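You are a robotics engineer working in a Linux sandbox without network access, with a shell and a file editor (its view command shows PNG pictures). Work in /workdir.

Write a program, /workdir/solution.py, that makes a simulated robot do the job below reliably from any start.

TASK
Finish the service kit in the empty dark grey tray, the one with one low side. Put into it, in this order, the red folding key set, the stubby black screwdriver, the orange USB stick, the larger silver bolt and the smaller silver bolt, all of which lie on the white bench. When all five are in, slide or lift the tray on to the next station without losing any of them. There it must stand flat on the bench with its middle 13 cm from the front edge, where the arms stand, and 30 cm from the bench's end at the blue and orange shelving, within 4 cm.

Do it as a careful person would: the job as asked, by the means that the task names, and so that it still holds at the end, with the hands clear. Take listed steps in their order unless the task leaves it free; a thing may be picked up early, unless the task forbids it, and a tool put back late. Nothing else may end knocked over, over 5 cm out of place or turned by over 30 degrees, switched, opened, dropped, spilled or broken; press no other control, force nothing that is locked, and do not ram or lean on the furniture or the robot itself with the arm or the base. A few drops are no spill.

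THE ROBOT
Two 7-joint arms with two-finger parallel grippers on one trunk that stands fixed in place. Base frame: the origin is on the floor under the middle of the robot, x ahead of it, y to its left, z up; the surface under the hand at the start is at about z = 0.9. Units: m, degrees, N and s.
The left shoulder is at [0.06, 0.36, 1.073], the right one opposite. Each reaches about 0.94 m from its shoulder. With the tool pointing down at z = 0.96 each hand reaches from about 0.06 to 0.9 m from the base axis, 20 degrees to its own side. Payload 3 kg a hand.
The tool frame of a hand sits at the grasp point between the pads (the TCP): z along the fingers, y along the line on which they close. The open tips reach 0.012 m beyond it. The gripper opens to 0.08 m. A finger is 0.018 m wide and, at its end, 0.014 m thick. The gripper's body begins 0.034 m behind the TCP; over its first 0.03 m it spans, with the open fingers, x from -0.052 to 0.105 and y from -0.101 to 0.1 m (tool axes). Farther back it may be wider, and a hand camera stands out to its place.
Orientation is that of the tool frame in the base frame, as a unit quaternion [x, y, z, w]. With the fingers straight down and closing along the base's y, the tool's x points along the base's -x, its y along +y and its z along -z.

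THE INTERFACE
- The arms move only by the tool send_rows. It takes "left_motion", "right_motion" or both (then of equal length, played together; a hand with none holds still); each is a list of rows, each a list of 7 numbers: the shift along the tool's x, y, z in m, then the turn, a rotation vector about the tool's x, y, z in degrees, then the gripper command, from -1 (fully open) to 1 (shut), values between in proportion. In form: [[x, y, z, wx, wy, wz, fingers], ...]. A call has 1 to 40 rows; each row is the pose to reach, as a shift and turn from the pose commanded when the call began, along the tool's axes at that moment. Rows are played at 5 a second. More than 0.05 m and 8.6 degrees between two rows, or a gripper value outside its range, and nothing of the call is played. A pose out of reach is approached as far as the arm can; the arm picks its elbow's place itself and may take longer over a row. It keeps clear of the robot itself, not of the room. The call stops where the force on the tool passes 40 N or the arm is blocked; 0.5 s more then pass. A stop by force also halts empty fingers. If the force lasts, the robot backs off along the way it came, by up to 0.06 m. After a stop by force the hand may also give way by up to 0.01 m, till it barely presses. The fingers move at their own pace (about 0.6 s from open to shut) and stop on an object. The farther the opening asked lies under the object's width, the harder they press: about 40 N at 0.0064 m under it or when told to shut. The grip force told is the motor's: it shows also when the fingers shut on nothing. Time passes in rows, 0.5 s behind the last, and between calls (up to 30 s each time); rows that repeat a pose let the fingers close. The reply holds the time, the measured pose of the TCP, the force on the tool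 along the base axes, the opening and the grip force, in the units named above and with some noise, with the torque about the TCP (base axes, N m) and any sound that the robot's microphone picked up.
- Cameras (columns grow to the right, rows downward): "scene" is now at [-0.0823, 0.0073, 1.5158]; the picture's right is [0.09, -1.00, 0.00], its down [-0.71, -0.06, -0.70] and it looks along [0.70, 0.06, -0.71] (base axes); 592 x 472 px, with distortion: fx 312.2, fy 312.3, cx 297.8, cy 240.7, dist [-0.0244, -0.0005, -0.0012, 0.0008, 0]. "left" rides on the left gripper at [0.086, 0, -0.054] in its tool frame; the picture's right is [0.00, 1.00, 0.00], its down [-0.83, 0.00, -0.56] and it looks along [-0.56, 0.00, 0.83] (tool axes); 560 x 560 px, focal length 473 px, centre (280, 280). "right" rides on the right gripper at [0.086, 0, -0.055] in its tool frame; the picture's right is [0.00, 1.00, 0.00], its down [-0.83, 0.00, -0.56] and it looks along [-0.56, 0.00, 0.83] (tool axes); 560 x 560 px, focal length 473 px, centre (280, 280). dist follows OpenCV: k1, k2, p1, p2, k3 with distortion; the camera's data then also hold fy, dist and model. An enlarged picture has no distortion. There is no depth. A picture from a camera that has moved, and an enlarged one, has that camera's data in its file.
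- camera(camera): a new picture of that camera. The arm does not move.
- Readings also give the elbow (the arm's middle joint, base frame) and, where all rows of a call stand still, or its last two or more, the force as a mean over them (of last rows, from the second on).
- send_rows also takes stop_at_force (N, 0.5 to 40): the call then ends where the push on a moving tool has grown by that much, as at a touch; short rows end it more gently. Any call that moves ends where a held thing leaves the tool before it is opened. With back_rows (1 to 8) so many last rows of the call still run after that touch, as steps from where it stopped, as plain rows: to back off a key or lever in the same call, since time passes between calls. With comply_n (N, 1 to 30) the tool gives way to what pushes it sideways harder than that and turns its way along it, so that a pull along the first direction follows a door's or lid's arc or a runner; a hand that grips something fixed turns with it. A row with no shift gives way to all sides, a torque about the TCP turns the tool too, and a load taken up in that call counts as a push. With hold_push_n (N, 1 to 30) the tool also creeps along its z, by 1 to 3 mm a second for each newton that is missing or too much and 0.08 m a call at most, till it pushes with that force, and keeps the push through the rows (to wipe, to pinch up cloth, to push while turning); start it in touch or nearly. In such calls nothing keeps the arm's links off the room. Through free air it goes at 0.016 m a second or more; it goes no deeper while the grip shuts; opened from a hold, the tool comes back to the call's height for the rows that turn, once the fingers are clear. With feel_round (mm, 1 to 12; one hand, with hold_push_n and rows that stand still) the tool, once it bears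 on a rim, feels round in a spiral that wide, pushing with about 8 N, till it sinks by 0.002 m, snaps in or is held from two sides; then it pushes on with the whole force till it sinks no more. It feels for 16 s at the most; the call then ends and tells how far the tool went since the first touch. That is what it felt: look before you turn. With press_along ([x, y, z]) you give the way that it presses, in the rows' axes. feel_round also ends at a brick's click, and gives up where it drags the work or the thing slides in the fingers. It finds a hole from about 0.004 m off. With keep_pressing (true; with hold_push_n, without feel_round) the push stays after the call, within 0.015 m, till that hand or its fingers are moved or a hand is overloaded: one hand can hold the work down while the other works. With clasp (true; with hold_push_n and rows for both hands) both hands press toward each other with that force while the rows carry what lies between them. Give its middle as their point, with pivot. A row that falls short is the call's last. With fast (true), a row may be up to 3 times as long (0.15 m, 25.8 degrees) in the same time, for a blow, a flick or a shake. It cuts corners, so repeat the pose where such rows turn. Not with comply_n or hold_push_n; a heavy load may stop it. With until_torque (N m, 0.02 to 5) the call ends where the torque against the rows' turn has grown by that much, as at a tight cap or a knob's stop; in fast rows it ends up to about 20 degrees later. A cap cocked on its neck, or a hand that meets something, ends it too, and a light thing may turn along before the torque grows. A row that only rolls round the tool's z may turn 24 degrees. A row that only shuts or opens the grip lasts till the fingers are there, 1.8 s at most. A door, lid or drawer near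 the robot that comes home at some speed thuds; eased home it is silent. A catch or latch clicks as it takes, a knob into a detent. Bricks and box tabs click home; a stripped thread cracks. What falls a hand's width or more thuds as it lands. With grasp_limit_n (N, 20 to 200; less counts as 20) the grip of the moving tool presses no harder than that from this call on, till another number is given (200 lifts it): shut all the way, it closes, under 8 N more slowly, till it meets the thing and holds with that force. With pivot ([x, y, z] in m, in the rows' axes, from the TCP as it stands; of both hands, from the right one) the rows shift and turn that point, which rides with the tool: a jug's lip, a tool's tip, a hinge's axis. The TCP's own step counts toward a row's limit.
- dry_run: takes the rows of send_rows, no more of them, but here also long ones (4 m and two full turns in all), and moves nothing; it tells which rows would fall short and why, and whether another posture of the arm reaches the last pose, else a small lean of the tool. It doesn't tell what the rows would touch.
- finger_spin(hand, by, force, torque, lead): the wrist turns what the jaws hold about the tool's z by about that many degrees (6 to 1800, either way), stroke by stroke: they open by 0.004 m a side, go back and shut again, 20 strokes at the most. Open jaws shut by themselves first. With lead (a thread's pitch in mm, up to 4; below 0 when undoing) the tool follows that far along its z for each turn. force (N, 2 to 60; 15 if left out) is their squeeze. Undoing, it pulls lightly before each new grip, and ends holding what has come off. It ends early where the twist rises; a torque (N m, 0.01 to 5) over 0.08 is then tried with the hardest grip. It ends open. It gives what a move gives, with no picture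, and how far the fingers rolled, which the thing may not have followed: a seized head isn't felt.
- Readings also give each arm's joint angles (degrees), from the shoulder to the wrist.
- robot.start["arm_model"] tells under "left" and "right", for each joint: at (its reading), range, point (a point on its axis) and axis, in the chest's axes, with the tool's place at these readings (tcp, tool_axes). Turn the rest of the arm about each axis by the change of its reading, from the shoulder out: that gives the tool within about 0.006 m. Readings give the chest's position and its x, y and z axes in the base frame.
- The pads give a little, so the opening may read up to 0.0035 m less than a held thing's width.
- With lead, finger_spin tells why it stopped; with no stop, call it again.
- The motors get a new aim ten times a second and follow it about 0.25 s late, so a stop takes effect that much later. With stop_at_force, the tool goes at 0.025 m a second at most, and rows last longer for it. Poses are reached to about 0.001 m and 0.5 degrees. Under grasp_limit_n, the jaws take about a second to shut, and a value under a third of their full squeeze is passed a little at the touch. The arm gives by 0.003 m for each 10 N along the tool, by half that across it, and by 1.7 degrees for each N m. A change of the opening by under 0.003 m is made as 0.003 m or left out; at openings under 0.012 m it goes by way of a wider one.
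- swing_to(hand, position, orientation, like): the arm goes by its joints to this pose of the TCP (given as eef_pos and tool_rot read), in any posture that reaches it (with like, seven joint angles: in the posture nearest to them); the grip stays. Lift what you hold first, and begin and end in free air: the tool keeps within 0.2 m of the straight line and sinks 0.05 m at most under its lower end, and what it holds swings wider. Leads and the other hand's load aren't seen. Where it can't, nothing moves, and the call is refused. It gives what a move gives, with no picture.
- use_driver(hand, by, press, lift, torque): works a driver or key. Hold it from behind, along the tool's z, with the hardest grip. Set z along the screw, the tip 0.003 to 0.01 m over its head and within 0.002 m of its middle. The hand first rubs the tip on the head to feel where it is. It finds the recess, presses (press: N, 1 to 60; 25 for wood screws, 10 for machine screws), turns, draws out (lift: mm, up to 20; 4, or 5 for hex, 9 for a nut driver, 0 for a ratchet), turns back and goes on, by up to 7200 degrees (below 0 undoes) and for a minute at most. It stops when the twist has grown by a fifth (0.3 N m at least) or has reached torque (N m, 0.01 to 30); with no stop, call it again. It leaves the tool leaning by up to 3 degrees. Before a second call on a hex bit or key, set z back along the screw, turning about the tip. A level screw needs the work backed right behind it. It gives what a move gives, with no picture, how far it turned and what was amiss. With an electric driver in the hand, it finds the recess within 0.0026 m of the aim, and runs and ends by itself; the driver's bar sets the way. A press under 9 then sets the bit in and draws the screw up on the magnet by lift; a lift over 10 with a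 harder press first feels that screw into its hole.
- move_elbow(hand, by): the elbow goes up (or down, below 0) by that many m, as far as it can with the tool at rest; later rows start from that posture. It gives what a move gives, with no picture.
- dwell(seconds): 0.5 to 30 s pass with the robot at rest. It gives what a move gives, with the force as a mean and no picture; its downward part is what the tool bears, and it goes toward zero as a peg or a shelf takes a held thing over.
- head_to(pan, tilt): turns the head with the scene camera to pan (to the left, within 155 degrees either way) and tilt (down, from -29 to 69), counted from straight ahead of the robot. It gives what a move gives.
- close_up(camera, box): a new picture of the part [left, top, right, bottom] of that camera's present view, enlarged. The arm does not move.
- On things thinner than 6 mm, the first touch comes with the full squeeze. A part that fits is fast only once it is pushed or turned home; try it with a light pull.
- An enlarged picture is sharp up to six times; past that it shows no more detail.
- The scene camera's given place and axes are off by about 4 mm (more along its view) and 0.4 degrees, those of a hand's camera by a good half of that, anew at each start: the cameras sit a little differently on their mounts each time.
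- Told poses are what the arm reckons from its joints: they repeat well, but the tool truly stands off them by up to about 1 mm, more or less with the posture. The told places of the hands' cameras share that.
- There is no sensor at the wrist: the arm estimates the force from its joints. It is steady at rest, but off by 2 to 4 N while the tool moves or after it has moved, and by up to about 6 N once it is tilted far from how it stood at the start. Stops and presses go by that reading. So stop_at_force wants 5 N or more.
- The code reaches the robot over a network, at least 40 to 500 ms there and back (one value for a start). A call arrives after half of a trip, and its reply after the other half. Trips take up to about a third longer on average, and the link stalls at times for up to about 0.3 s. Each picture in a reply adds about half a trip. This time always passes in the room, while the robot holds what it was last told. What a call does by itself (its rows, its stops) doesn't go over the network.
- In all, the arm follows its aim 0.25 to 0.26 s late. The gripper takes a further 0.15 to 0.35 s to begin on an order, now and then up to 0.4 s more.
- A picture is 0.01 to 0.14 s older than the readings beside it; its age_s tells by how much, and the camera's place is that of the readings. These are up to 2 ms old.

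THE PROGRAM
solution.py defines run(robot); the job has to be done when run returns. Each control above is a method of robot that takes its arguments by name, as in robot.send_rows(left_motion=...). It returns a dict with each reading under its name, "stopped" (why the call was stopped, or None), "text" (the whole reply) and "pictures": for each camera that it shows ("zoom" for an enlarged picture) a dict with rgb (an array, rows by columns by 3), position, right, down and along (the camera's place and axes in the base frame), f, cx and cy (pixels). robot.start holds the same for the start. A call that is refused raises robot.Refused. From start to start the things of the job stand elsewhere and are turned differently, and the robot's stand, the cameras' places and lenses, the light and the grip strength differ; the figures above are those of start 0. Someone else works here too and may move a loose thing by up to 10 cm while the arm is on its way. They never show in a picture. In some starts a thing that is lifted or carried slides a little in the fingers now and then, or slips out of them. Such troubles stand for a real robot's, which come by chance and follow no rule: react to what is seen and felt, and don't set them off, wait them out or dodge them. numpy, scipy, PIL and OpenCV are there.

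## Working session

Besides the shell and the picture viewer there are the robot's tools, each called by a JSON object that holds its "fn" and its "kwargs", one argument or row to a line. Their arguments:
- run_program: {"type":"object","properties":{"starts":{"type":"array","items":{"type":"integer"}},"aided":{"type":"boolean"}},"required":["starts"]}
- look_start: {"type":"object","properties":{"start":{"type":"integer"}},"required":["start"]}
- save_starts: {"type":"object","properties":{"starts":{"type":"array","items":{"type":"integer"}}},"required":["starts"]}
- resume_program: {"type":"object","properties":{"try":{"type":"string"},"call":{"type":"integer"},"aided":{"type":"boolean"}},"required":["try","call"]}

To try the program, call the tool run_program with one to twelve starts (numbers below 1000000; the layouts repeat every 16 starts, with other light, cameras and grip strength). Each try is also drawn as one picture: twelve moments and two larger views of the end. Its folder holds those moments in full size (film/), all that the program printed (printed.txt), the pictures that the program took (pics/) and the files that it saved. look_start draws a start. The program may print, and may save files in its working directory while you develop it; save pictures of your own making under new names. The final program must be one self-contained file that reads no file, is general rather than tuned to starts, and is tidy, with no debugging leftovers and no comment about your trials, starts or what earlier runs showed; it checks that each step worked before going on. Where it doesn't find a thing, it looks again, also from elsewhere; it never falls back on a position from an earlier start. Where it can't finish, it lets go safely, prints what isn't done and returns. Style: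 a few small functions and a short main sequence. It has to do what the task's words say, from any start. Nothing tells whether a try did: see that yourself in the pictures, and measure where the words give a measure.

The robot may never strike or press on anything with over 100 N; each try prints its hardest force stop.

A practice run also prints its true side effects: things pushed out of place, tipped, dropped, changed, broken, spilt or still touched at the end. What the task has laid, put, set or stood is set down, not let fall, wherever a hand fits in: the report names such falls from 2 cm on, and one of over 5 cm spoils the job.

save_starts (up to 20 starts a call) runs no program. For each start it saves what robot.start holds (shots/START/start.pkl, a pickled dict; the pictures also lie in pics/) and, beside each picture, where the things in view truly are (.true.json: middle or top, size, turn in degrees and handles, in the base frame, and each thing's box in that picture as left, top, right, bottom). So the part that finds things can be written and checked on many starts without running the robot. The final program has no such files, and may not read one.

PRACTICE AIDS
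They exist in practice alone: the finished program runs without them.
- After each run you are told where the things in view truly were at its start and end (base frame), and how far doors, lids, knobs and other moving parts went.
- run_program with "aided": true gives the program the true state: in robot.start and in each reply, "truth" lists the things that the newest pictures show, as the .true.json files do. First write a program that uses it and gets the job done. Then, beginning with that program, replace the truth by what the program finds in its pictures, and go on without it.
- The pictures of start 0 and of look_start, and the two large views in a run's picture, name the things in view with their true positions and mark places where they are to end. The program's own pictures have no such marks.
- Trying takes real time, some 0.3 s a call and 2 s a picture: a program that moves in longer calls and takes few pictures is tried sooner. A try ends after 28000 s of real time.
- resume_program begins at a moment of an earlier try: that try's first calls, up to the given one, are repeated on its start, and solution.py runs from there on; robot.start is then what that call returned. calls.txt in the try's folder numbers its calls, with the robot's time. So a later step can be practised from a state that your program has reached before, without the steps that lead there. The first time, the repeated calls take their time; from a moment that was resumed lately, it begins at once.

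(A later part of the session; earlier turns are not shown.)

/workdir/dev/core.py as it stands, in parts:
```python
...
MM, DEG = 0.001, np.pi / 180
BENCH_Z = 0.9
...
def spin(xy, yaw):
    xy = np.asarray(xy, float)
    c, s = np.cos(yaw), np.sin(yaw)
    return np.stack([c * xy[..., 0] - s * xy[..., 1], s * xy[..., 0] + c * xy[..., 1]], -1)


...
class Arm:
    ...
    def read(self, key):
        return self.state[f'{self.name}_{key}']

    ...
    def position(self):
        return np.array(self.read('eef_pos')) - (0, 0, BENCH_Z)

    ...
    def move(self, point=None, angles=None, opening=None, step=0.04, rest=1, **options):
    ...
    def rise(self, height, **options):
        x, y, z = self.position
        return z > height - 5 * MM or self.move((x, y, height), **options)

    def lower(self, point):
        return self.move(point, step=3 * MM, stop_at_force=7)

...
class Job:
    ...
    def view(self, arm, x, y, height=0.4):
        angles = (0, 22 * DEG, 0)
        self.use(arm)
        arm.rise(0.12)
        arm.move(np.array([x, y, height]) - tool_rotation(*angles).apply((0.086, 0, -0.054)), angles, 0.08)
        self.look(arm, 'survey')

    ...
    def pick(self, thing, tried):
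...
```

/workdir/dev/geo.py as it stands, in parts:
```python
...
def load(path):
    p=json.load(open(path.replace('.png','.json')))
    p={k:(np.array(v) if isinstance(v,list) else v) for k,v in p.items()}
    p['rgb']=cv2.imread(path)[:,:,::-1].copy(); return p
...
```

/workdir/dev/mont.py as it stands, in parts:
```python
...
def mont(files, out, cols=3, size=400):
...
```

{"fn": "run_program", "kwargs": {
  "starts": [17,34,52,73,94,101],
  "aided": true
}}

```text
start 17: the program ran to its end; ended at 209 s after 110 calls; force stops 0; side effects: none; picture: runs/006_start17/film.png
truly, at the start (base frame, m): folding key set middle [0.713, -0.08, 0.908], turned 53.0 degrees; catch tray middle [0.543, 0.032, 0.916], turned 19.0 degrees; stubby screwdriver middle [0.688, -0.32, 0.916], turned -39.0 degrees; usb stick middle [0.826, 0.165, 0.904], turned -70.0 degrees; large bolt middle [0.719, -0.184, 0.907], turned 2.0 degrees; small bolt middle [0.59, 0.299, 0.905], turned 115.0 degrees; bench front strip top [0.605, -0.17, 0.9], turned -90.0 degrees; thick folding key middle [0.713, -0.07, 0.912], turned to -0.0 degrees (shut 0.0, open 180.0); middle folding key middle [0.719, -0.075, 0.912], turned to -0.0 degrees (shut 0.0, open 180.0); thin folding key middle [0.724, -0.078, 0.912], turned to -0.0 degrees (shut 0.0, open 180.0); fibreboard offcut middle [0.803, 0.263, 0.903], turned -125.0 degrees
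truly, at the end (base frame, m): folding key set middle [0.584, 0.375, 0.91], turned 63.0 degrees; catch tray middle [0.601, 0.38, 0.916], turned 18.0 degrees; stubby screwdriver middle [0.64, 0.394, 0.919], turned 108.0 degrees; usb stick middle [0.593, 0.379, 0.923], turned -72.0 degrees; large bolt middle [0.552, 0.39, 0.909], turned 19.0 degrees; small bolt middle [0.6, 0.346, 0.907], turned 108.0 degrees; bench front strip top [0.605, -0.17, 0.9], turned -90.0 degrees; thin folding key middle [0.595, 0.379, 0.915], turned to -0.0 degrees (shut 0.0, open 180.0); middle folding key middle [0.589, 0.382, 0.915], turned to -0.0 degrees (shut 0.0, open 180.0); thick folding key middle [0.583, 0.385, 0.915], turned to -0.0 degrees (shut 0.0, open 180.0); fibreboard offcut middle [0.803, 0.263, 0.903], turned -125.0 degrees; marker pen middle [0.8, 0.54, 0.909], turned -78.0 degrees; hex key middle [0.87, 0.43, 0.902], turned -110.0 degrees; fibreboard offcut middle [0.923, 0.211, 0.903], turned -70.0 degrees; yellow cube middle [0.85, 0.072, 0.915], turned -102.0 degrees
truly, parts that move: thick folding key turns from 0 (shut) to 180 (open) degrees: -0 at the start, -0 to -0 on the way, -0 at the end; middle folding key turns from 0 (shut) to 180 (open) degrees: -0 at the start, -0 to -0 on the way, -0 at the end; thin folding key turns from 0 (shut) to 180 (open) degrees: -0 at the start, -0 to -0 on the way, -0 at the end

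start 34: the program crashed; ended at 119 s after 75 calls; force stops 0; side effects: none; picture: runs/006_start34/film.png
truly, at the start (base frame, m): folding key set middle [0.658, -0.28, 0.908], turned 104.0 degrees; catch tray middle [0.557, 0.124, 0.916], turned 98.0 degrees; stubby screwdriver middle [0.564, -0.288, 0.916], turned 98.0 degrees; usb stick middle [0.826, 0.115, 0.904], turned -70.0 degrees; large bolt middle [0.581, -0.085, 0.907], turned -31.0 degrees; small bolt middle [0.661, 0.057, 0.905], turned 160.0 degrees; bench front strip top [0.605, -0.22, 0.9], turned -90.0 degrees; thick folding key middle [0.65, -0.273, 0.912], turned to -0.0 degrees (shut 0.0, open 180.0); middle folding key middle [0.657, -0.271, 0.912], turned to -0.0 degrees (shut 0.0, open 180.0); thin folding key middle [0.663, -0.27, 0.912], turned to -0.0 degrees (shut 0.0, open 180.0); fibreboard offcut middle [0.803, 0.213, 0.903], turned -125.0 degrees
truly, at the end (base frame, m): folding key set middle [0.56, 0.108, 0.91], turned 143.0 degrees; catch tray middle [0.557, 0.124, 0.916], turned 98.0 degrees; stubby screwdriver middle [0.553, 0.166, 0.919], turned -172.0 degrees; usb stick middle [0.863, 0.081, 0.904], turned -56.0 degrees; large bolt middle [0.581, -0.085, 0.907], turned -31.0 degrees; bench front strip top [0.605, -0.22, 0.9], turned -90.0 degrees; yellow cube middle [0.85, 0.022, 0.915], turned -102.0 degrees; fibreboard offcut middle [0.923, 0.161, 0.903], turned -70.0 degrees; blue cube middle [0.908, 0.022, 0.915], turned -87.0 degrees; fibreboard offcut middle [0.803, 0.213, 0.903], turned -125.0 degrees; red cube middle [0.85, -0.025, 0.915], turned -89.0 degrees; yellow cube middle [0.908, -0.025, 0.915], turned -98.0 degrees; red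 cube middle [0.966, 0.022, 0.915], turned -96.0 degrees; spares tray middle [0.91, -0.025, 0.912], turned -90.0 degrees; green cube middle [0.85, -0.072, 0.915], turned -100.0 degrees; yellow cube middle [0.966, -0.025, 0.915], turned -83.0 degrees
truly, parts that move: thick folding key turns from 0 (shut) to 180 (open) degrees: -0 at the start, -0 to -0 on the way, -0 at the end; middle folding key turns from 0 (shut) to 180 (open) degrees: -0 at the start, -0 to -0 on the way, -0 at the end; thin folding key turns from 0 (shut) to 180 (open) degrees: -0 at the start, -0 to -0 on the way, -0 at the end
d in row 8 (right hand): the held thing left the tool; the commanded pose is now the measured one [ 0.5719 -0.1249  0.0675]
lost screwdriver 73.4
   moved screwdriver [ 0.564 -0.288 98.   ] -> [  0.552  -0.109 118.   ] tilt 64 [0.89, 0.943] in tray [-230.   37.] 20
  grasp screwdriver ('left', 180, -0.027, 0, 0, 0) 0.3 [ 0.5647 -0.1328  0.022 ]
hover screwdriver 81.6
  grasp screwdriver ('left', 180, -0.027, 0, 0, 0) 0.3 [ 0.5647 -0.1328  0.022 ]
  width 0.0357 39.1 [ 0.5647 -0.1326  0.022 ]
  slot [ 42. -28. 270.] [0. 0. 0. 0.]
carry screwdriver 93.8
   in hand [-27.3   0.1] dz -5.4 yaw -180 tilt 64 [0.935, 0.989]
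  width 0.0355
placed screwdriver 102.7
   moved screwdriver [  0.552  -0.109 118.   ] -> [   0.553    0.166 -172.   ] tilt 64 [0.892, 0.945] in tray [42. -2.] 90
  grasp USB stick ('left', 0, -0.004, 0, -10, 0) 3.2 [0.8213 0.1133 0.0146]
hover USB stick 106.4
  grasp USB stick ('left', 0, -0.004, 0, -10, 0) 3.2 [0.8213 0.1133 0.0146]
  width 0.0 27.0 [0.8204 0.1134 0.0147]
  grasp USB stick ('left', 0, 0.005, 0, -10, 0) 4.1 [0.8297 0.1164 0.0146]
hover USB stick 116.7
   moved USB stick [ 0.826  0.115 20.   ] -> [ 0.863  0.081 34.   ] tilt 90 [0.9, 0.908] in tray [ -85. -297.] -64
  grasp USB stick ('left', 180, -0.004, 0, 30, 0) 9.3 [0.8572 0.0771 0.0161]
hover USB stick 118.9
  grasp USB stick ('left', 180, -0.004, 0, 30, 0) 9.3 [0.8572 0.0771 0.0161]
Traceback (most recent call last):
  File "solution.py", line 448, in run
    _run(robot)
    ~~~~^^^^^^^
  File "solution.py", line 410, in run
    job.pack(thing)
    ~~~~~~~~^^^^^^^
  File "solution.py", line 359, in pack
    grasp = self.pick(thing, tried)
  File "solution.py", line 304, in pick
    arm.move((*grasp.point[:2], HOVER), grasp.angles, grasp.opening)
    ~~~~~~~~^^^^^^^^^^^^^^^^^^^^^^^^^^^^^^^^^^^^^^^^^^^^^^^^^^^^^^^^
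  File "solution.py", line 136, in move
    self.state = self.robot.send_rows(**{f'{self.name}_motion': rows}, **options)
                 ~~~~~~~~~~~~~~~~~~~~^^^^^^^^^^^^^^^^^^^^^^^^^^^^^^^^^^^^^^^^^^^^
Refused: row 1 steps farther than a row can; nothing moved

start 52: the program ran to its end; ended at 253 s after 135 calls; force stops 0; side effects: none; picture: runs/006_start52/film.png
truly, at the start (base frame, m): folding key set middle [0.552, -0.219, 0.908], turned 70.0 degrees; catch tray middle [0.597, 0.197, 0.916], turned 74.0 degrees; stubby screwdriver middle [0.575, -0.368, 0.916], turned -35.0 degrees; usb stick middle [0.826, 0.115, 0.904], turned -70.0 degrees; large bolt middle [0.702, -0.118, 0.907], turned -105.0 degrees; small bolt middle [0.644, 0.358, 0.905], turned 83.0 degrees; bench front strip top [0.605, -0.22, 0.9], turned -90.0 degrees; thick folding key middle [0.549, -0.209, 0.912], turned to -0.0 degrees (shut 0.0, open 180.0); middle folding key middle [0.556, -0.212, 0.912], turned to -0.0 degrees (shut 0.0, open 180.0); thin folding key middle [0.562, -0.214, 0.912], turned to -0.0 degrees (shut 0.0, open 180.0); fibreboard offcut middle [0.803, 0.213, 0.903], turned -125.0 degrees
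truly, at the end (base frame, m): folding key set middle [0.596, 0.318, 0.91], turned 108.0 degrees; catch tray middle [0.599, 0.331, 0.916], turned 64.0 degrees; stubby screwdriver middle [0.62, 0.367, 0.912], turned 156.0 degrees; usb stick middle [0.599, 0.323, 0.923], turned -26.0 degrees; large bolt middle [0.555, 0.314, 0.909], turned -25.0 degrees; small bolt middle [0.567, 0.331, 0.907], turned -66.0 degrees; bench front strip top [0.605, -0.22, 0.9], turned -90.0 degrees; thin folding key middle [0.601, 0.328, 0.915], turned to -0.0 degrees (shut 0.0, open 180.0); middle folding key middle [0.595, 0.326, 0.915], turned to -0.0 degrees (shut 0.0, open 180.0); thick folding key middle [0.588, 0.324, 0.915], turned to -0.0 degrees (shut 0.0, open 180.0); fibreboard offcut middle [0.803, 0.213, 0.903], turned -125.0 degrees; marker pen middle [0.8, 0.49, 0.909], turned -78.0 degrees; hex key middle [0.87, 0.38, 0.902], turned -110.0 degrees; fibreboard offcut middle [0.923, 0.161, 0.903], turned -70.0 degrees; yellow cube middle [0.85, 0.022, 0.915], turned -102.0 degrees
truly, parts that move: thick folding key turns from 0 (shut) to 180 (open) degrees: -0 at the start, -0 to -0 on the way, -0 at the end; middle folding key turns from 0 (shut) to 180 (open) degrees: -0 at the start, -0 to -0 on the way, -0 at the end; thin folding key turns from 0 (shut) to 180 (open) degrees: -0 at the start, -0 to -0 on the way, -0 at the end; top pedestal drawer slides from 0 (shut) to 455 (open) mm: 0 at the start, 0 to 0 on the way, 0 at the end

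start 73: the program ran to its end; ended at 231 s after 106 calls; force stops 0; side effects: none; picture: runs/006_start73/film.png
truly, at the start (base frame, m): folding key set middle [0.547, -0.016, 0.908], turned 66.0 degrees; catch tray middle [0.54, 0.205, 0.916], turned -43.0 degrees; stubby screwdriver middle [0.515, -0.377, 0.916], turned 105.0 degrees; usb stick middle [0.776, 0.115, 0.904], turned -70.0 degrees; large bolt middle [0.647, -0.076, 0.907], turned -144.0 degrees; small bolt middle [0.658, 0.225, 0.905], turned -68.0 degrees; bench front strip top [0.555, -0.22, 0.9], turned -90.0 degrees; thin folding key middle [0.557, -0.011, 0.912], turned to -0.0 degrees (shut 0.0, open 180.0); middle folding key middle [0.552, -0.008, 0.912], turned to -0.0 degrees (shut 0.0, open 180.0); thick folding key middle [0.545, -0.005, 0.912], turned to -0.0 degrees (shut 0.0, open 180.0); green cube middle [0.8, -0.072, 0.915], turned -100.0 degrees; red cube middle [0.8, -0.025, 0.915], turned -89.0 degrees; yellow cube middle [0.8, 0.022, 0.915], turned -102.0 degrees; green cube middle [0.858, -0.072, 0.915], turned -85.0 degrees
truly, at the end (base frame, m): folding key set middle [0.515, 0.363, 0.91], turned 43.0 degrees; catch tray middle [0.55, 0.33, 0.916], turned -43.0 degrees; stubby screwdriver middle [0.581, 0.3, 0.919], turned -133.0 degrees; usb stick middle [0.535, 0.318, 0.907], turned -133.0 degrees; large bolt middle [0.562, 0.349, 0.909], turned -43.0 degrees; small bolt middle [0.522, 0.307, 0.912], turned 46.0 degrees; bench front strip top [0.555, -0.22, 0.9], turned -90.0 degrees; thin folding key middle [0.526, 0.364, 0.915], turned to -0.0 degrees (shut 0.0, open 180.0); middle folding key middle [0.522, 0.368, 0.915], turned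 to -0.0 degrees (shut 0.0, open 180.0); thick folding key middle [0.517, 0.374, 0.915], turned to -0.0 degrees (shut 0.0, open 180.0); fibreboard offcut middle [0.753, 0.213, 0.903], turned -125.0 degrees; marker pen middle [0.75, 0.49, 0.909], turned -78.0 degrees; hex key middle [0.82, 0.38, 0.902], turned -110.0 degrees; fibreboard offcut middle [0.873, 0.161, 0.903], turned -70.0 degrees; yellow cube middle [0.8, 0.022, 0.915], turned -102.0 degrees
truly, parts that move: thin folding key turns from 0 (shut) to 180 (open) degrees: -0 at the start, -0 to -0 on the way, -0 at the end; middle folding key turns from 0 (shut) to 180 (open) degrees: -0 at the start, -0 to -0 on the way, -0 at the end; thick folding key turns from 0 (shut) to 180 (open) degrees: -0 at the start, -0 to -0 on the way, -0 at the end

start 94: the program ran to its end; ended at 189 s after 103 calls; force stops 0; side effects: small bolt was let fall 2 cm into its place; picture: runs/006_start94/film.png
truly, at the start (base frame, m): folding key set middle [0.707, 0.092, 0.908], turned 67.0 degrees; catch tray middle [0.576, 0.169, 0.916], turned 87.0 degrees; stubby screwdriver middle [0.649, -0.052, 0.916], turned -146.0 degrees; usb stick middle [0.826, 0.115, 0.904], turned -70.0 degrees; large bolt middle [0.685, -0.333, 0.907], turned -6.0 degrees; small bolt middle [0.59, 0.029, 0.905], turned 96.0 degrees; bench front strip top [0.605, -0.22, 0.9], turned -90.0 degrees; thick folding key middle [0.704, 0.102, 0.912], turned to -0.0 degrees (shut 0.0, open 180.0); fibreboard offcut middle [0.803, 0.213, 0.903], turned -125.0 degrees; middle folding key middle [0.711, 0.099, 0.912], turned to -0.0 degrees (shut 0.0, open 180.0); thin folding key middle [0.717, 0.097, 0.912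], turned to -0.0 degrees (shut 0.0, open 180.0); hex key middle [0.87, 0.38, 0.902], turned -110.0 degrees; marker pen middle [0.8, 0.49, 0.909], turned -78.0 degrees; fibreboard offcut middle [0.923, 0.161, 0.903], turned -70.0 degrees; yellow cube middle [0.85, 0.022, 0.915], turned -102.0 degrees; red cube middle [0.85, -0.025, 0.915], turned -89.0 degrees
truly, at the end (base frame, m): folding key set middle [0.602, 0.311, 0.91], turned 41.0 degrees; catch tray middle [0.599, 0.331, 0.916], turned 87.0 degrees; stubby screwdriver middle [0.602, 0.378, 0.919], turned 178.0 degrees; usb stick middle [0.592, 0.345, 0.915], turned -151.0 degrees; large bolt middle [0.569, 0.339, 0.916], turned 2.0 degrees; small bolt middle [0.565, 0.323, 0.907], turned 174.0 degrees; bench front strip top [0.605, -0.22, 0.9], turned -90.0 degrees; thick folding key middle [0.604, 0.321, 0.915], turned to -0.0 degrees (shut 0.0, open 180.0); middle folding key middle [0.609, 0.315, 0.915], turned to -0.0 degrees (shut 0.0, open 180.0); thin folding key middle [0.613, 0.311, 0.915], turned to -0.0 degrees (shut 0.0, open 180.0); fibreboard offcut middle [0.803, 0.213, 0.903], turned -125.0 degrees; marker pen middle [0.8, 0.49, 0.909], turned -78.0 degrees; hex key middle [0.87, 0.38, 0.902], turned -110.0 degrees; fibreboard offcut middle [0.923, 0.161, 0.903], turned -70.0 degrees; yellow cube middle [0.85, 0.022, 0.915], turned -102.0 degrees
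truly, parts that move: thick folding key turns from 0 (shut) to 180 (open) degrees: -0 at the start, -0 to -0 on the way, -0 at the end; middle folding key turns from 0 (shut) to 180 (open) degrees: -0 at the start, -0 to -0 on the way, -0 at the end; thin folding key turns from 0 (shut) to 180 (open) degrees: -0 at the start, -0 to -0 on the way, -0 at the end

start 101: the program ran to its end; ended at 171 s after 102 calls; force stops 0; side effects: none; picture: runs/006_start101/film.png
truly, at the start (base frame, m): folding key set middle [0.48, -0.34, 0.908], turned -125.0 degrees; catch tray middle [0.58, -0.077, 0.916], turned 88.0 degrees; stubby screwdriver middle [0.659, -0.335, 0.916], turned -156.0 degrees; usb stick middle [0.776, 0.065, 0.904], turned -70.0 degrees; large bolt middle [0.493, -0.181, 0.907], turned -31.0 degrees; small bolt middle [0.625, 0.065, 0.905], turned -163.0 degrees; bench front strip top [0.555, -0.27, 0.9], turned -90.0 degrees; thin folding key middle [0.469, -0.343, 0.912], turned to -0.0 degrees (shut 0.0, open 180.0); middle folding key middle [0.474, -0.346, 0.912], turned to -0.0 degrees (shut 0.0, open 180.0); thick folding key middle [0.48, -0.351, 0.912], turned to -0.0 degrees (shut 0.0, open 180.0); fibreboard offcut middle [0.753, 0.164, 0.903], turned -125.0 degrees; hex key middle [0.82, 0.33, 0.902], turned -110.0 degrees; yellow cube middle [0.8, -0.028, 0.915], turned -102.0 degrees; fibreboard offcut middle [0.873, 0.112, 0.903], turned -70.0 degrees; marker pen middle [0.75, 0.44, 0.909], turned -78.0 degrees; red cube middle [0.8, -0.075, 0.915], turned -89.0 degrees
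truly, at the end (base frame, m): folding key set middle [0.55, 0.263, 0.91], turned 131.0 degrees; catch tray middle [0.552, 0.28, 0.916], turned 88.0 degrees; stubby screwdriver middle [0.552, 0.317, 0.919], turned -171.0 degrees; usb stick middle [0.551, 0.267, 0.923], turned 176.0 degrees; large bolt middle [0.518, 0.248, 0.909], turned -1.0 degrees; small bolt middle [0.583, 0.274, 0.907], turned 178.0 degrees; bench front strip top [0.555, -0.27, 0.9], turned -90.0 degrees; thin folding key middle [0.55, 0.275, 0.915], turned to -0.0 degrees (shut 0.0, open 180.0); middle folding key middle [0.545, 0.271, 0.915], turned to -0.0 degrees (shut 0.0, open 180.0); thick folding key middle [0.54, 0.266, 0.915], turned to -0.0 degrees (shut 0.0, open 180.0); fibreboard offcut middle [0.753, 0.164, 0.903], turned -125.0 degrees; marker pen middle [0.75, 0.44, 0.909], turned -78.0 degrees; hex key middle [0.82, 0.33, 0.902], turned -110.0 degrees; fibreboard offcut middle [0.873, 0.112, 0.903], turned -70.0 degrees; yellow cube middle [0.8, -0.028, 0.915], turned -102.0 degrees
truly, parts that move: thin folding key turns from 0 (shut) to 180 (open) degrees: -0 at the start, -0 to -0 on the way, -0 at the end; middle folding key turns from 0 (shut) to 180 (open) degrees: -0 at the start, -0 to -0 on the way, -0 at the end; thick folding key turns from 0 (shut) to 180 (open) degrees: -0 at the start, -0 to -0 on the way, -0 at the end
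```

```bash
cd /workdir; grep -hE "slot|LOST|touch|moved (key|tray)|in hand|wall|slid" runs/006_start52/printed.txt | cut -c1-170; echo; for s in 17 73 94 101 34; do echo == $s; grep -hE "slot|LOST|touch|in hand" runs/006_start$s/printed.txt | cut -c1-100 | tr '\n' ';' | sed 's/  */ /g'; echo; done; grep -h -A3 "nudge" runs/006_start73/printed.txt
```

```text
  slot [-16.   0. 225.] [0. 0. 0. 0.]
  LOST stopped in row 12 (left hand): the held thing left the tool; the commanded pose is now the measured one [0.5811 0.0542 0.0616]
   moved key set [ 0.552 -0.219 70.   ] -> [ 0.576  0.009 98.   ] tilt 0 [0.9, 0.916] in tray [-187.  -32.] 24
  slot [-16.   0. 225.] [0. 0. 0. 0.]
   in hand [-0.5 -0.2] dz -9.7 yaw -180 tilt 1 [0.943, 0.96]
   moved key set [ 0.576  0.009 98.   ] -> [  0.593   0.182 119.   ] tilt 0 [0.902, 0.918] in tray [-16.  -0.] 45
  slot [ 42. -28. 270.] [0. 0. 0. 0.]
   moved key set [  0.593   0.182 119.   ] -> [  0.605   0.3   112.   ] tilt 0 [0.902, 0.918] in tray [101.  21.] 38
   moved tray [ 0.597  0.197 74.   ] -> [ 0.611  0.315 67.   ] tilt 0 [0.9, 0.932] in tray [117.  19.] -7
   in hand [-23.2   0.1] dz -20.5 yaw 179 tilt 31 [0.906, 0.986]
   moved key set [  0.605   0.3   112.   ] -> [  0.629   0.416 109.   ] tilt 0 [0.902, 0.918] in tray [100.  23.] 42
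   moved tray [ 0.611  0.315 67.   ] -> [ 0.636  0.431 64.   ] tilt 0 [0.9, 0.932] in tray [117.  22.] -3
   in hand [-23.7   0.7] dz -20.5 yaw 179 tilt 30 [0.907, 0.986]
   moved key set [  0.629   0.416 109.   ] -> [  0.658   0.53  108.   ] tilt 0 [0.902, 0.918] in tray [99. 24.] 44
   moved tray [ 0.636  0.431 64.   ] -> [ 0.665  0.545 64.   ] tilt 0 [0.9, 0.932] in tray [115.  24.] 0
   in hand [-23.8  -0. ] dz -20.4 yaw 179 tilt 31 [0.906, 0.986]
  touch at 0.04129999999999995
  slot [ 42. -28. 270.] [0. 0. 0. 0.]
   in hand [-27.5  -1.1] dz -12.8 yaw -178 tilt 147 [0.921, 0.988]
  slot [-14.   0.   0.] [16. 16. 16. 16.]
   in hand [ 2.1 -0.3] dz -10.5 yaw 0 tilt 80 [0.941, 0.959]
  touch at 0.01850000000000002
  slot [-36.  40. 270.] [ 0.   0.  11.8 26.8]
   in hand [ 8.3 -0.6] dz -9.0 yaw -1 tilt 10 [0.942, 0.962]
   moved key set [  0.658   0.53  108.   ] -> [  0.656   0.527 108.   ] tilt 0 [0.902, 0.918] in tray [-20.  -1.] 44
   moved tray [ 0.664  0.545 64.   ] -> [ 0.659  0.541 64.   ] tilt 0 [0.9, 0.932] in tray [-6.  3.] 0
  slot [ -4.  38. 270.] [15. 15. 15. 15.]
   in hand [ 6.9 -0.5] dz -9.2 yaw 0 tilt 0 [0.945, 0.956]
  touch at 0.014099999999999948
  wall 0.002 28.2 [0.6, 1.0, 0.6]
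  slid True None 0.002 [1.7, 1.8, -0.1]
   moved key set [  0.656   0.528 108.   ] -> [  0.596   0.318 108.   ] tilt 0 [0.902, 0.918] in tray [-228.  -41.] 44
   moved tray [ 0.659  0.541 64.   ] -> [ 0.599  0.331 64.   ] tilt 0 [0.9, 0.932] in tray [-215.  -38.] 0

== 17
 slot [-16. 0. 45.] [0. 0. 0. 0.]; in hand [-0.8 0.4] dz -7.2 yaw 0 tilt 0 [0.945, 0.961]; LOST stopped in row 5 (right hand): the held thing left the tool; the commanded pose is now the me; slot [ 42. -28. 90.] [0. 0. 0. 0.]; in hand [28.9 -0.5] dz -5.3 yaw -1 tilt 1 [0.945, 0.979]; slot [-20. 2. 0.] [16. 16. 16. 16.]; in hand [12.4 -0.3] dz -8.8 yaw 0 tilt 90 [0.946, 0.955]; touch at 0.015600000000000004; slot [-50. 24. 0.] [ 1.6 1.6 15.1 15.1]; in hand [7.1 0.2] dz -6.4 yaw 0 tilt 0 [0.944, 0.958]; slot [-10. -38. 270.] [14.4 14.4 15. 15. ]; in hand [-5.4 -0.1] dz -8.4 yaw 180 tilt 2 [0.946, 0.956]; touch at 0.014699999999999993;
== 73
 slot [-2. -2. 60.] [0. 0. 0. 0.]; in hand [-0. 0.2] dz -7.4 yaw 0 tilt 0 [0.946, 0.962]; slot [ 42. 26. 450.] [0. 0. 0. 0.]; in hand [-27.3 -1. ] dz -5.7 yaw -180 tilt 0 [0.943, 0.977]; slot [ -6. -20. 0.] [0. 0. 0.7 0.7]; in hand [ 3.5 -0.1] dz -10.1 yaw 0 tilt 90 [0.945, 0.954]; slot [-12. 22. 180.] [0. 0.9 0.9 0.9]; in hand [-7.9 -0.5] dz -7.2 yaw -180 tilt 1 [0.945, 0.958]; slot [ -4. -40. 90.] [7. 7. 7. 7.1]; in hand [5.7 0.5] dz -7.7 yaw -1 tilt 1 [0.946, 0.957];
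== 94
 slot [-16. 0. 315.] [0. 0. 0. 0.]; in hand [-0.1 -0.2] dz -6.7 yaw 0 tilt 0 [0.946, 0.962]; slot [ 48. -26. 270.] [ 6.3 8.5 14. 16. ]; in hand [-26.2 -0.3] dz -5.7 yaw -180 tilt 0 [0.946, 0.98]; touch at 0.0063000000000000295; slot [ -2. 0. 180.] [16. 16. 16. 16.]; in hand [ 1.8 -0.2] dz -11.1 yaw 0 tilt 80 [0.941, 0.958]; touch at 0.017999999999999964; slot [ 4. 38. 270.] [7. 7. 7. 7.]; in hand [ 8.6 -0.6] dz -6.3 yaw 1 tilt 1 [0.943, 0.958]; touch at 0.0069999999999999524; slot [ -4. 24. 225.] [ 8. 9. 12. 12.]; in hand [-4.5 0. ] dz -8.7 yaw 179 tilt 1 [0.946, 0.957]; touch at 0.02279999999999999;
== 101
 slot [-16. 0. 225.] [0. 0. 0. 0.]; in hand [-0.7 0.8] dz -7.1 yaw -179 tilt 0 [0.947, 0.963]; slot [ 42. -28. 270.] [0. 0. 0. 0.]; in hand [-25.8 -6.8] dz -0.9 yaw -165 tilt 10 [0.943, 0.992]; slot [ -8. 0. 180.] [16. 16. 16. 16.]; in hand [ 4.1 -0.7] dz -8.7 yaw 0 tilt 90 [0.946, 0.954]; touch at 0.015699999999999995; slot [-32. 40. 270.] [ 0. 0. 14.9 28.4]; in hand [ 8. -0.4] dz -6.0 yaw 1 tilt 5 [0.946, 0.961]; slot [ -6. -38. 270.] [14.5 14.5 14.5 15. ]; in hand [-5.6 0.4] dz -8.8 yaw 180 tilt 1 [0.946, 0.957];
== 34
 LOST stopped in row 4 (right hand): the held thing left the tool; the commanded pose is now the me; slot [-16. 0. 225.] [0. 0. 0. 0.]; in hand [ 1.3 -0. ] dz -6.8 yaw -180 tilt 0 [0.947, 0.963]; slot [ 42. -28. 270.] [0. 0. 0. 0.]; LOST stopped in row 8 (right hand): the held thing left the tool; the commanded pose is now the me; slot [ 42. -28. 270.] [0. 0. 0. 0.]; in hand [-27.3 0.1] dz -5.4 yaw -180 tilt 64 [0.935, 0.989];
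placed nudge 60.3
   moved key set [ 0.538  0.205 17.   ] -> [ 0.503  0.242 41.   ] tilt 0 [0.902, 0.918] in tray [-52.   2.] 84
   moved tray [  0.54    0.205 -43.   ] -> [  0.539   0.208 -43.   ] tilt 0 [0.9, 0.932] in tray [-3.  2.] 0
  grasp screwdriver ('right', 180, -0.027, 0, 0, 0) 1.2 [ 0.522  -0.4031  0.022 ]
```

```bash
cd /workdir; tail -5 runs/006_start34/calls.txt; grep -h "grasp screw\|LOST" runs/006_start52/printed.txt runs/006_start17/printed.txt runs/006_start34/printed.txt| cut -c1-160
cat > dev/exp1.py <<'EOF'

def run(robot):
    job = Job(robot)
    left, right = job.arms
    job.view(right, 0.5, -0.3)
    sd = job.kit[1]
    for hold in (-27, -14, -4, -19):
        sd.holds = (hold * MM,)
        job.tray.pose = np.array([0.55, -0.0, 0]) if job.tray.pose is None else job.tray.pose
        job.arms = [right]
        g = job.pick(sd, [])
        if not g: continue
        arm = g.arm
        def state(tag):
            t = [t for t in arm.state['truth'] if 'screwdriver' in t['name']][0]
            h = np.array(t['handles'][0]); c = np.array(t['centre']); d = (c - h) / np.linalg.norm(c - h)
            print(hold, tag, arm.state['time'], 'handle', np.round(1000 * spin(h[:2] - arm.position[:2], -arm.angles[0]), 1), round(1000 * (h[2] - BENCH_Z - arm.position[2]), 1), 'pitch', round(np.arcsin(d[2]) / DEG), arm.read('grip_width'), arm.state['stopped'])
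        state('gripped')
        p = arm.position
        ok = arm.rise(0.08, step=0.012); state('lifted')
        for k in range(4):
            if not ok: break
            ok = arm.move((p[0] - 0.03, p[1] + (0.12 if k % 2 == 0 else 0), 0.08), (arm.angles[0] + (0.5 if k % 2 == 0 else -0.5), 0, 0), step=0.025); state('moved')
        if ok:
            arm.move(p + (0, 0, 0.03)); arm.lower(p); state('down')
        arm.move(opening=0.045, rest=2); arm.rise(0.15); job.look(arm, 'x')
    print(' ' * 3000)
EOF
cat dev/core.py dev/aid.py dev/exp1.py > solution.py
```

```text
70 115.7 s send_rows
71 116.7 s send_rows
72 116.9 s camera
73 118.9 s send_rows
74 119.0 s camera
  LOST stopped in row 12 (left hand): the held thing left the tool; the commanded pose is now the measured one [0.5811 0.0542 0.0616]
  grasp screwdriver ('left', 180, -0.027, 0, 30, 0) 7.3 [ 0.5504 -0.3508  0.022 ]
  grasp screwdriver ('left', 180, -0.027, 0, 30, 0) 7.3 [ 0.5504 -0.3508  0.022 ]
  grasp screwdriver ('left', 180, -0.027, 0, 0, -8) 6.8 [0.6552 0.4216 0.022 ]
  grasp screwdriver ('left', 180, -0.027, 0, 0, -8) 6.8 [0.6552 0.4216 0.022 ]
  grasp screwdriver ('right', 0, -0.027, 0, 0, 0) 0.8 [ 0.667 -0.303  0.022]
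  grasp screwdriver ('right', 0, -0.027, 0, 0, 0) 0.8 [ 0.667 -0.303  0.022]
  LOST stopped in row 5 (right hand): the held thing left the tool; the commanded pose is now the measured one [ 0.6666 -0.3022  0.0686]
  grasp screwdriver ('right', 0, -0.027, 0, 0, 0) 0.8 [ 0.671 -0.303  0.022]
  grasp screwdriver ('right', 0, -0.027, 0, 0, 0) 0.8 [ 0.671 -0.303  0.022]
  LOST stopped in row 4 (right hand): the held thing left the tool; the commanded pose is now the measured one [ 0.657  -0.2804  0.0596]
  grasp screwdriver ('right', 180, -0.027, 0, 0, 0) 1.5 [ 0.5678 -0.3147  0.022 ]
  grasp screwdriver ('right', 180, -0.027, 0, 0, 0) 1.5 [ 0.5678 -0.3147  0.022 ]
  LOST stopped in row 8 (right hand): the held thing left the tool; the commanded pose is now the measured one [ 0.5719 -0.1249  0.0675]
  grasp screwdriver ('left', 180, -0.027, 0, 0, 0) 0.3 [ 0.5647 -0.1328  0.022 ]
  grasp screwdriver ('left', 180, -0.027, 0, 0, 0) 0.3 [ 0.5647 -0.1328  0.022 ]
```

{"fn": "run_program", "kwargs": {
  "starts": [52,8],
  "aided": true
}}

```text
start 52: the program ran to its end; ended at 86 s after 51 calls; force stops 0; side effects: none; picture: runs/007_start52/film.png
truly, at the start (base frame, m): folding key set middle [0.552, -0.219, 0.908], turned 70.0 degrees; catch tray middle [0.597, 0.197, 0.916], turned 74.0 degrees; stubby screwdriver middle [0.575, -0.368, 0.916], turned -35.0 degrees; usb stick middle [0.826, 0.115, 0.904], turned -70.0 degrees; large bolt middle [0.702, -0.118, 0.907], turned -105.0 degrees; small bolt middle [0.644, 0.358, 0.905], turned 83.0 degrees; bench front strip top [0.605, -0.22, 0.9], turned -90.0 degrees; thick folding key middle [0.549, -0.209, 0.912], turned to -0.0 degrees (shut 0.0, open 180.0); middle folding key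 middle [0.556, -0.212, 0.912], turned to -0.0 degrees (shut 0.0, open 180.0); thin folding key middle [0.562, -0.214, 0.912], turned to -0.0 degrees (shut 0.0, open 180.0); fibreboard offcut middle [0.803, 0.213, 0.903], turned -125.0 degrees
truly, at the end (base frame, m): folding key set middle [0.552, -0.219, 0.908], turned 70.0 degrees; catch tray middle [0.597, 0.197, 0.916], turned 74.0 degrees; stubby screwdriver middle [0.553, -0.417, 0.913], turned 0.0 degrees; usb stick middle [0.826, 0.115, 0.904], turned -70.0 degrees; large bolt middle [0.702, -0.118, 0.907], turned -105.0 degrees; small bolt middle [0.644, 0.358, 0.905], turned 83.0 degrees; bench front strip top [0.605, -0.22, 0.9], turned -90.0 degrees; thin folding key middle [0.562, -0.214, 0.912], turned to -0.0 degrees (shut 0.0, open 180.0); middle folding key middle [0.556, -0.212, 0.912], turned to -0.0 degrees (shut 0.0, open 180.0); thick folding key middle [0.549, -0.209, 0.912], turned to -0.0 degrees (shut 0.0, open 180.0); belt conveyor middle [0.885, -0.602, 0.941], turned -92.0 degrees; motor plug middle [0.963, -0.352, 0.96], turned -92.0 degrees
truly, parts that move: thick folding key turns from 0 (shut) to 180 (open) degrees: -0 at the start, -0 to -0 on the way, -0 at the end; middle folding key turns from 0 (shut) to 180 (open) degrees: -0 at the start, -0 to -0 on the way, -0 at the end; thin folding key turns from 0 (shut) to 180 (open) degrees: -0 at the start, -0 to -0 on the way, -0 at the end

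start 8: the program ran to its end; ended at 112 s after 64 calls; force stops 0; side effects: none; picture: runs/007_start8/film.png
truly, at the start (base frame, m): folding key set middle [0.617, -0.353, 0.908], turned -21.0 degrees; catch tray middle [0.651, -0.019, 0.916], turned 146.0 degrees; stubby screwdriver middle [0.649, -0.454, 0.916], turned 132.0 degrees; usb stick middle [0.776, 0.115, 0.904], turned -70.0 degrees; large bolt middle [0.654, -0.251, 0.907], turned 123.0 degrees; small bolt middle [0.493, 0.311, 0.905], turned 2.0 degrees; bench front strip top [0.555, -0.22, 0.9], turned -90.0 degrees; fibreboard offcut middle [0.753, 0.213, 0.903], turned -125.0 degrees; thick folding key middle [0.627, -0.35, 0.912], turned to -0.0 degrees (shut 0.0, open 180.0); middle folding key middle [0.625, -0.357, 0.912], turned to -0.0 degrees (shut 0.0, open 180.0); thin folding key middle [0.623, -0.363, 0.912], turned to -0.0 degrees (shut 0.0, open 180.0); yellow cube middle [0.8, 0.022, 0.915], turned -102.0 degrees; red cube middle [0.8, -0.025, 0.915], turned -89.0 degrees; green cube middle [0.8, -0.072, 0.915], turned -100.0 degrees; fibreboard offcut middle [0.873, 0.161, 0.903], turned -70.0 degrees; blue cube middle [0.858, 0.022, 0.915], turned -87.0 degrees
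truly, at the end (base frame, m): folding key set middle [0.617, -0.353, 0.908], turned -21.0 degrees; catch tray middle [0.651, -0.019, 0.916], turned 146.0 degrees; stubby screwdriver middle [0.627, -0.425, 0.916], turned 140.0 degrees; usb stick middle [0.776, 0.115, 0.904], turned -70.0 degrees; large bolt middle [0.654, -0.251, 0.907], turned 123.0 degrees; small bolt middle [0.493, 0.311, 0.905], turned 2.0 degrees; bench front strip top [0.555, -0.22, 0.9], turned -90.0 degrees; thin folding key middle [0.623, -0.363, 0.912], turned to -0.0 degrees (shut 0.0, open 180.0); middle folding key middle [0.625, -0.357, 0.912], turned to -0.0 degrees (shut 0.0, open 180.0); thick folding key middle [0.627, -0.35, 0.912], turned to -0.0 degrees (shut 0.0, open 180.0); belt conveyor middle [0.835, -0.602, 0.941], turned -92.0 degrees; motor plug middle [0.913, -0.352, 0.96], turned -92.0 degrees; motor cord middle [1.002, -0.314, 0.93]; sensor lead middle [1.031, -0.479, 0.906]; green cube middle [0.8, -0.072, 0.915], turned -100.0 degrees; marker pen middle [0.75, 0.49, 0.909], turned -78.0 degrees
truly, parts that move: thick folding key turns from 0 (shut) to 180 (open) degrees: -0 at the start, -0 to -0 on the way, -0 at the end; middle folding key turns from 0 (shut) to 180 (open) degrees: -0 at the start, -0 to -0 on the way, -0 at the end; thin folding key turns from 0 (shut) to 180 (open) degrees: -0 at the start, -0 to -0 on the way, -0 at the end
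```

```bash
cd /workdir; for s in 52 8; do grep -hE "^-|grasp" runs/007_start$s/printed.txt | uniq | sed 's/  */ /g' | cut -c1-130; echo; done
```

```text
 grasp screwdriver ('right', 0, -0.027, 0, 0, 0) 0.6 [ 0.5529 -0.3525 0.022 ]
-27 gripped 14.7 handle [ 2.3 -0.6] -5.4 pitch 2 0.0349 None
-27 lifted 16.7 handle [ 2.3 -0.3] -6.0 pitch 2 0.0349 None
-27 moved 18.6 handle [ 2.2 -0.2] -5.4 pitch 0 0.0349 None
-27 moved 20.5 handle [ 1.5 -0. ] -6.0 pitch 2 0.0349 None
-27 moved 22.5 handle [ 1.4 -0.1] -5.7 pitch 2 0.0349 None
-27 moved 24.4 handle [ 1.3 -0.5] -5.7 pitch 2 0.0349 None
-27 down 29.0 handle [ 1.6 -0.1] -5.4 pitch 2 0.0349 stopped in row 12 (right hand): the force on the tool changed by as much as w
 grasp screwdriver ('right', 0, -0.014, 0, 0, 0) 0.6 [ 0.5645 -0.36 0.022 ]
-14 gripped 40.7 handle [-12.1 -0.1] -6.1 pitch 2 0.034 None
-14 lifted 42.3 handle [-15.1 1.8] -63.0 pitch 0 0.0 stopped in row 5 (right hand): the held thing left the tool; the commanded po
 grasp screwdriver ('right', 0, -0.004, 0, 0, 0) 0.6 [ 0.5726 -0.3619 0.022 ]
-4 gripped 54.1 handle [-21.8 -0.9] -6.2 pitch 0 0.031 None
-4 lifted 55.8 handle [ -7.2 -72.7] -62.8 pitch -11 0.0 stopped in row 6 (right hand): the held thing left the tool; the commanded
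 grasp screwdriver ('right', 0, -0.019, 0, 0, 0) 0.1 [ 0.534 -0.4173 0.022 ]
-19 gripped 68.1 handle [-6.3 0.4] -3.7 pitch -11 0.0356 None
-19 lifted 70.0 handle [-6. 0.7] -3.5 pitch -13 0.0356 None
-19 moved 72.0 handle [-6.6 0.3] -3.8 pitch -11 0.0356 None
-19 moved 73.9 handle [-6.5 0.4] -3.9 pitch -11 0.0356 None
-19 moved 75.8 handle [-5.7 0.3] -3.9 pitch -11 0.0356 None
-19 moved 77.8 handle [-6.3 0.1] -3.7 pitch -13 0.0356 None
-19 down 82.1 handle [-6.2 -0.1] -3.6 pitch -11 0.0356 None

 grasp screwdriver ('right', 180, -0.027, 0, -10, -15) 7.5 [ 0.6652 -0.4744 0.0236]
-27 gripped 16.7 handle [-0.8 2.4] -7.5 pitch 2 0.0342 None
-27 lifted 18.6 handle [-0.7 1.7] -7.2 pitch 0 0.0342 None
-27 moved 21.1 handle [-1.7 0.4] -7.9 pitch 13 0.0342 None
-27 moved 23.0 handle [-2.3 0.1] -7.6 pitch 9 0.0339 None
-27 moved 24.9 handle [-2.2 -0.4] -7.8 pitch 9 0.0339 None
-27 moved 26.9 handle [-2.2 0.6] -7.5 pitch 9 0.0339 None
-27 down 30.0 handle [-2.2 -0.2] -7.5 pitch 9 0.0339 stopped in row 7 (right hand): the force on the tool changed by as much as wa
 grasp screwdriver ('right', 180, -0.014, 15, 0, 0) 4.2 [ 0.6484 -0.4494 0.022 ]
-14 gripped 42.4 handle [11.4 -0.3] -6.1 pitch 2 0.0351 None
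-14 lifted 44.3 handle [11.7 -0.2] -6.5 pitch 2 0.0351 None
-14 moved 46.2 handle [11.4 0.1] -6.2 pitch 2 0.0351 None
-14 moved 48.1 handle [11.5 0.1] -6.5 pitch 2 0.0345 None
-14 moved 50.1 handle [11.6 0.3] -6.7 pitch 2 0.0345 None
-14 moved 52.0 handle [12. -0.3] -6.7 pitch 2 0.0345 None
-14 down 56.3 handle [12.2 0.1] -6.8 pitch 2 0.0345 None
 grasp screwdriver ('right', 180, -0.004, 0, -10, 0) 2.1 [ 0.6422 -0.44 0.022 ]
-4 gripped 68.2 handle [23.1 1.1] -6.3 pitch 0 0.0312 None
-4 lifted 70.1 handle [23.5 0.4] -6.3 pitch 0 0.0312 None
-4 moved 72.2 handle [21. 0.7] -9.8 pitch 12 0.0312 None
-4 moved 74.1 handle [21.7 0.7] -9.7 pitch 11 0.0312 None
-4 moved 76.0 handle [21.4 -0.1] -9.7 pitch 11 0.0312 None
-4 moved 78.0 handle [21.1 0.4] -9.8 pitch 11 0.0312 None
-4 down 82.1 handle [21.1 0.8] -10.4 pitch 11 0.0312 stopped in row 11 (right hand): the force on the tool changed by as much as w
 grasp screwdriver ('right', 180, -0.019, 0, -20, 0) 3.6 [ 0.6498 -0.4451 0.022 ]
-19 gripped 94.0 handle [8.9 0.6] -6.3 pitch 0 0.0348 None
-19 lifted 95.9 handle [8.1 0.8] -6.3 pitch 0 0.0348 None
-19 moved 98.2 handle [5.8 0. ] -8.2 pitch 20 0.0348 None
-19 moved 100.2 handle [ 5.7 -0.1] -8.0 pitch 20 0.0348 None
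-19 moved 102.1 handle [5.5 0.3] -8.2 pitch 21 0.0348 None
-19 moved 104.0 handle [ 6. -0.1] -8.0 pitch 20 0.0348 None
-19 down 108.3 handle [ 5.9 -0.1] -9.0 pitch 23 0.0348 stopped in row 11 (right hand): the force on the tool changed by as much as
```

```bash
cd /workdir; cat > dev/data.py <<'EOF'
import glob, pickle, numpy as np, cv2
NAMES = {'catch tray': 'tray', 'folding key set': 'key set', 'stubby screwdriver': 'screwdriver', 'usb stick': 'USB stick',
         'large bolt': 'larger bolt', 'small bolt': 'smaller bolt'}
def entries(pattern='runs/*/log.pkl'):
    for f in sorted(glob.glob('/workdir/' + pattern)):
        d = f[:-8]
        pics = [p for p in sorted(glob.glob(d + '/pics/*.png')) if '/000_' not in p]
        for e, p in zip(pickle.load(open(f, 'rb')), pics):
            e['file'] = p; e['run'] = d.split('/')[-1]
            e['true'] = {}
            for t in e.get('truth') or []:
                if t['name'] in NAMES:
                    e['true'][NAMES[t['name']]] = (np.array([*t['centre'][:2], np.radians(t['yaw'] + 90 * (t['name'] == 'usb stick'))]), t['centre'][2] - 0.9, t['tilt'])
                if t['name'] == 'bench front strip':
                    e['true']['bench'] = (np.array([t['top'][0] - 0.135, t['top'][1] + 0.85, 0]), 0, 0)
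            yield e
def picture(e):
    return dict(e['pic'], rgb=cv2.imread(e['file'])[:, :, ::-1].copy())
EOF
python3 - <<'EOF'
import sys; sys.path.insert(0,'/workdir/dev')
from data import *; from mont import mont
E=list(entries()); print(len(E))
S=[e for e in E if e['tag']=='survey' and e['run'].startswith('006')]
by={}
for e in S: by.setdefault(e['run'],[]).append(e)
mont([e['file'] for r in list(by)[:4] for e in by[r][:4]],'/tmp/a.png',4,350)
EOF
```

```text
184
```

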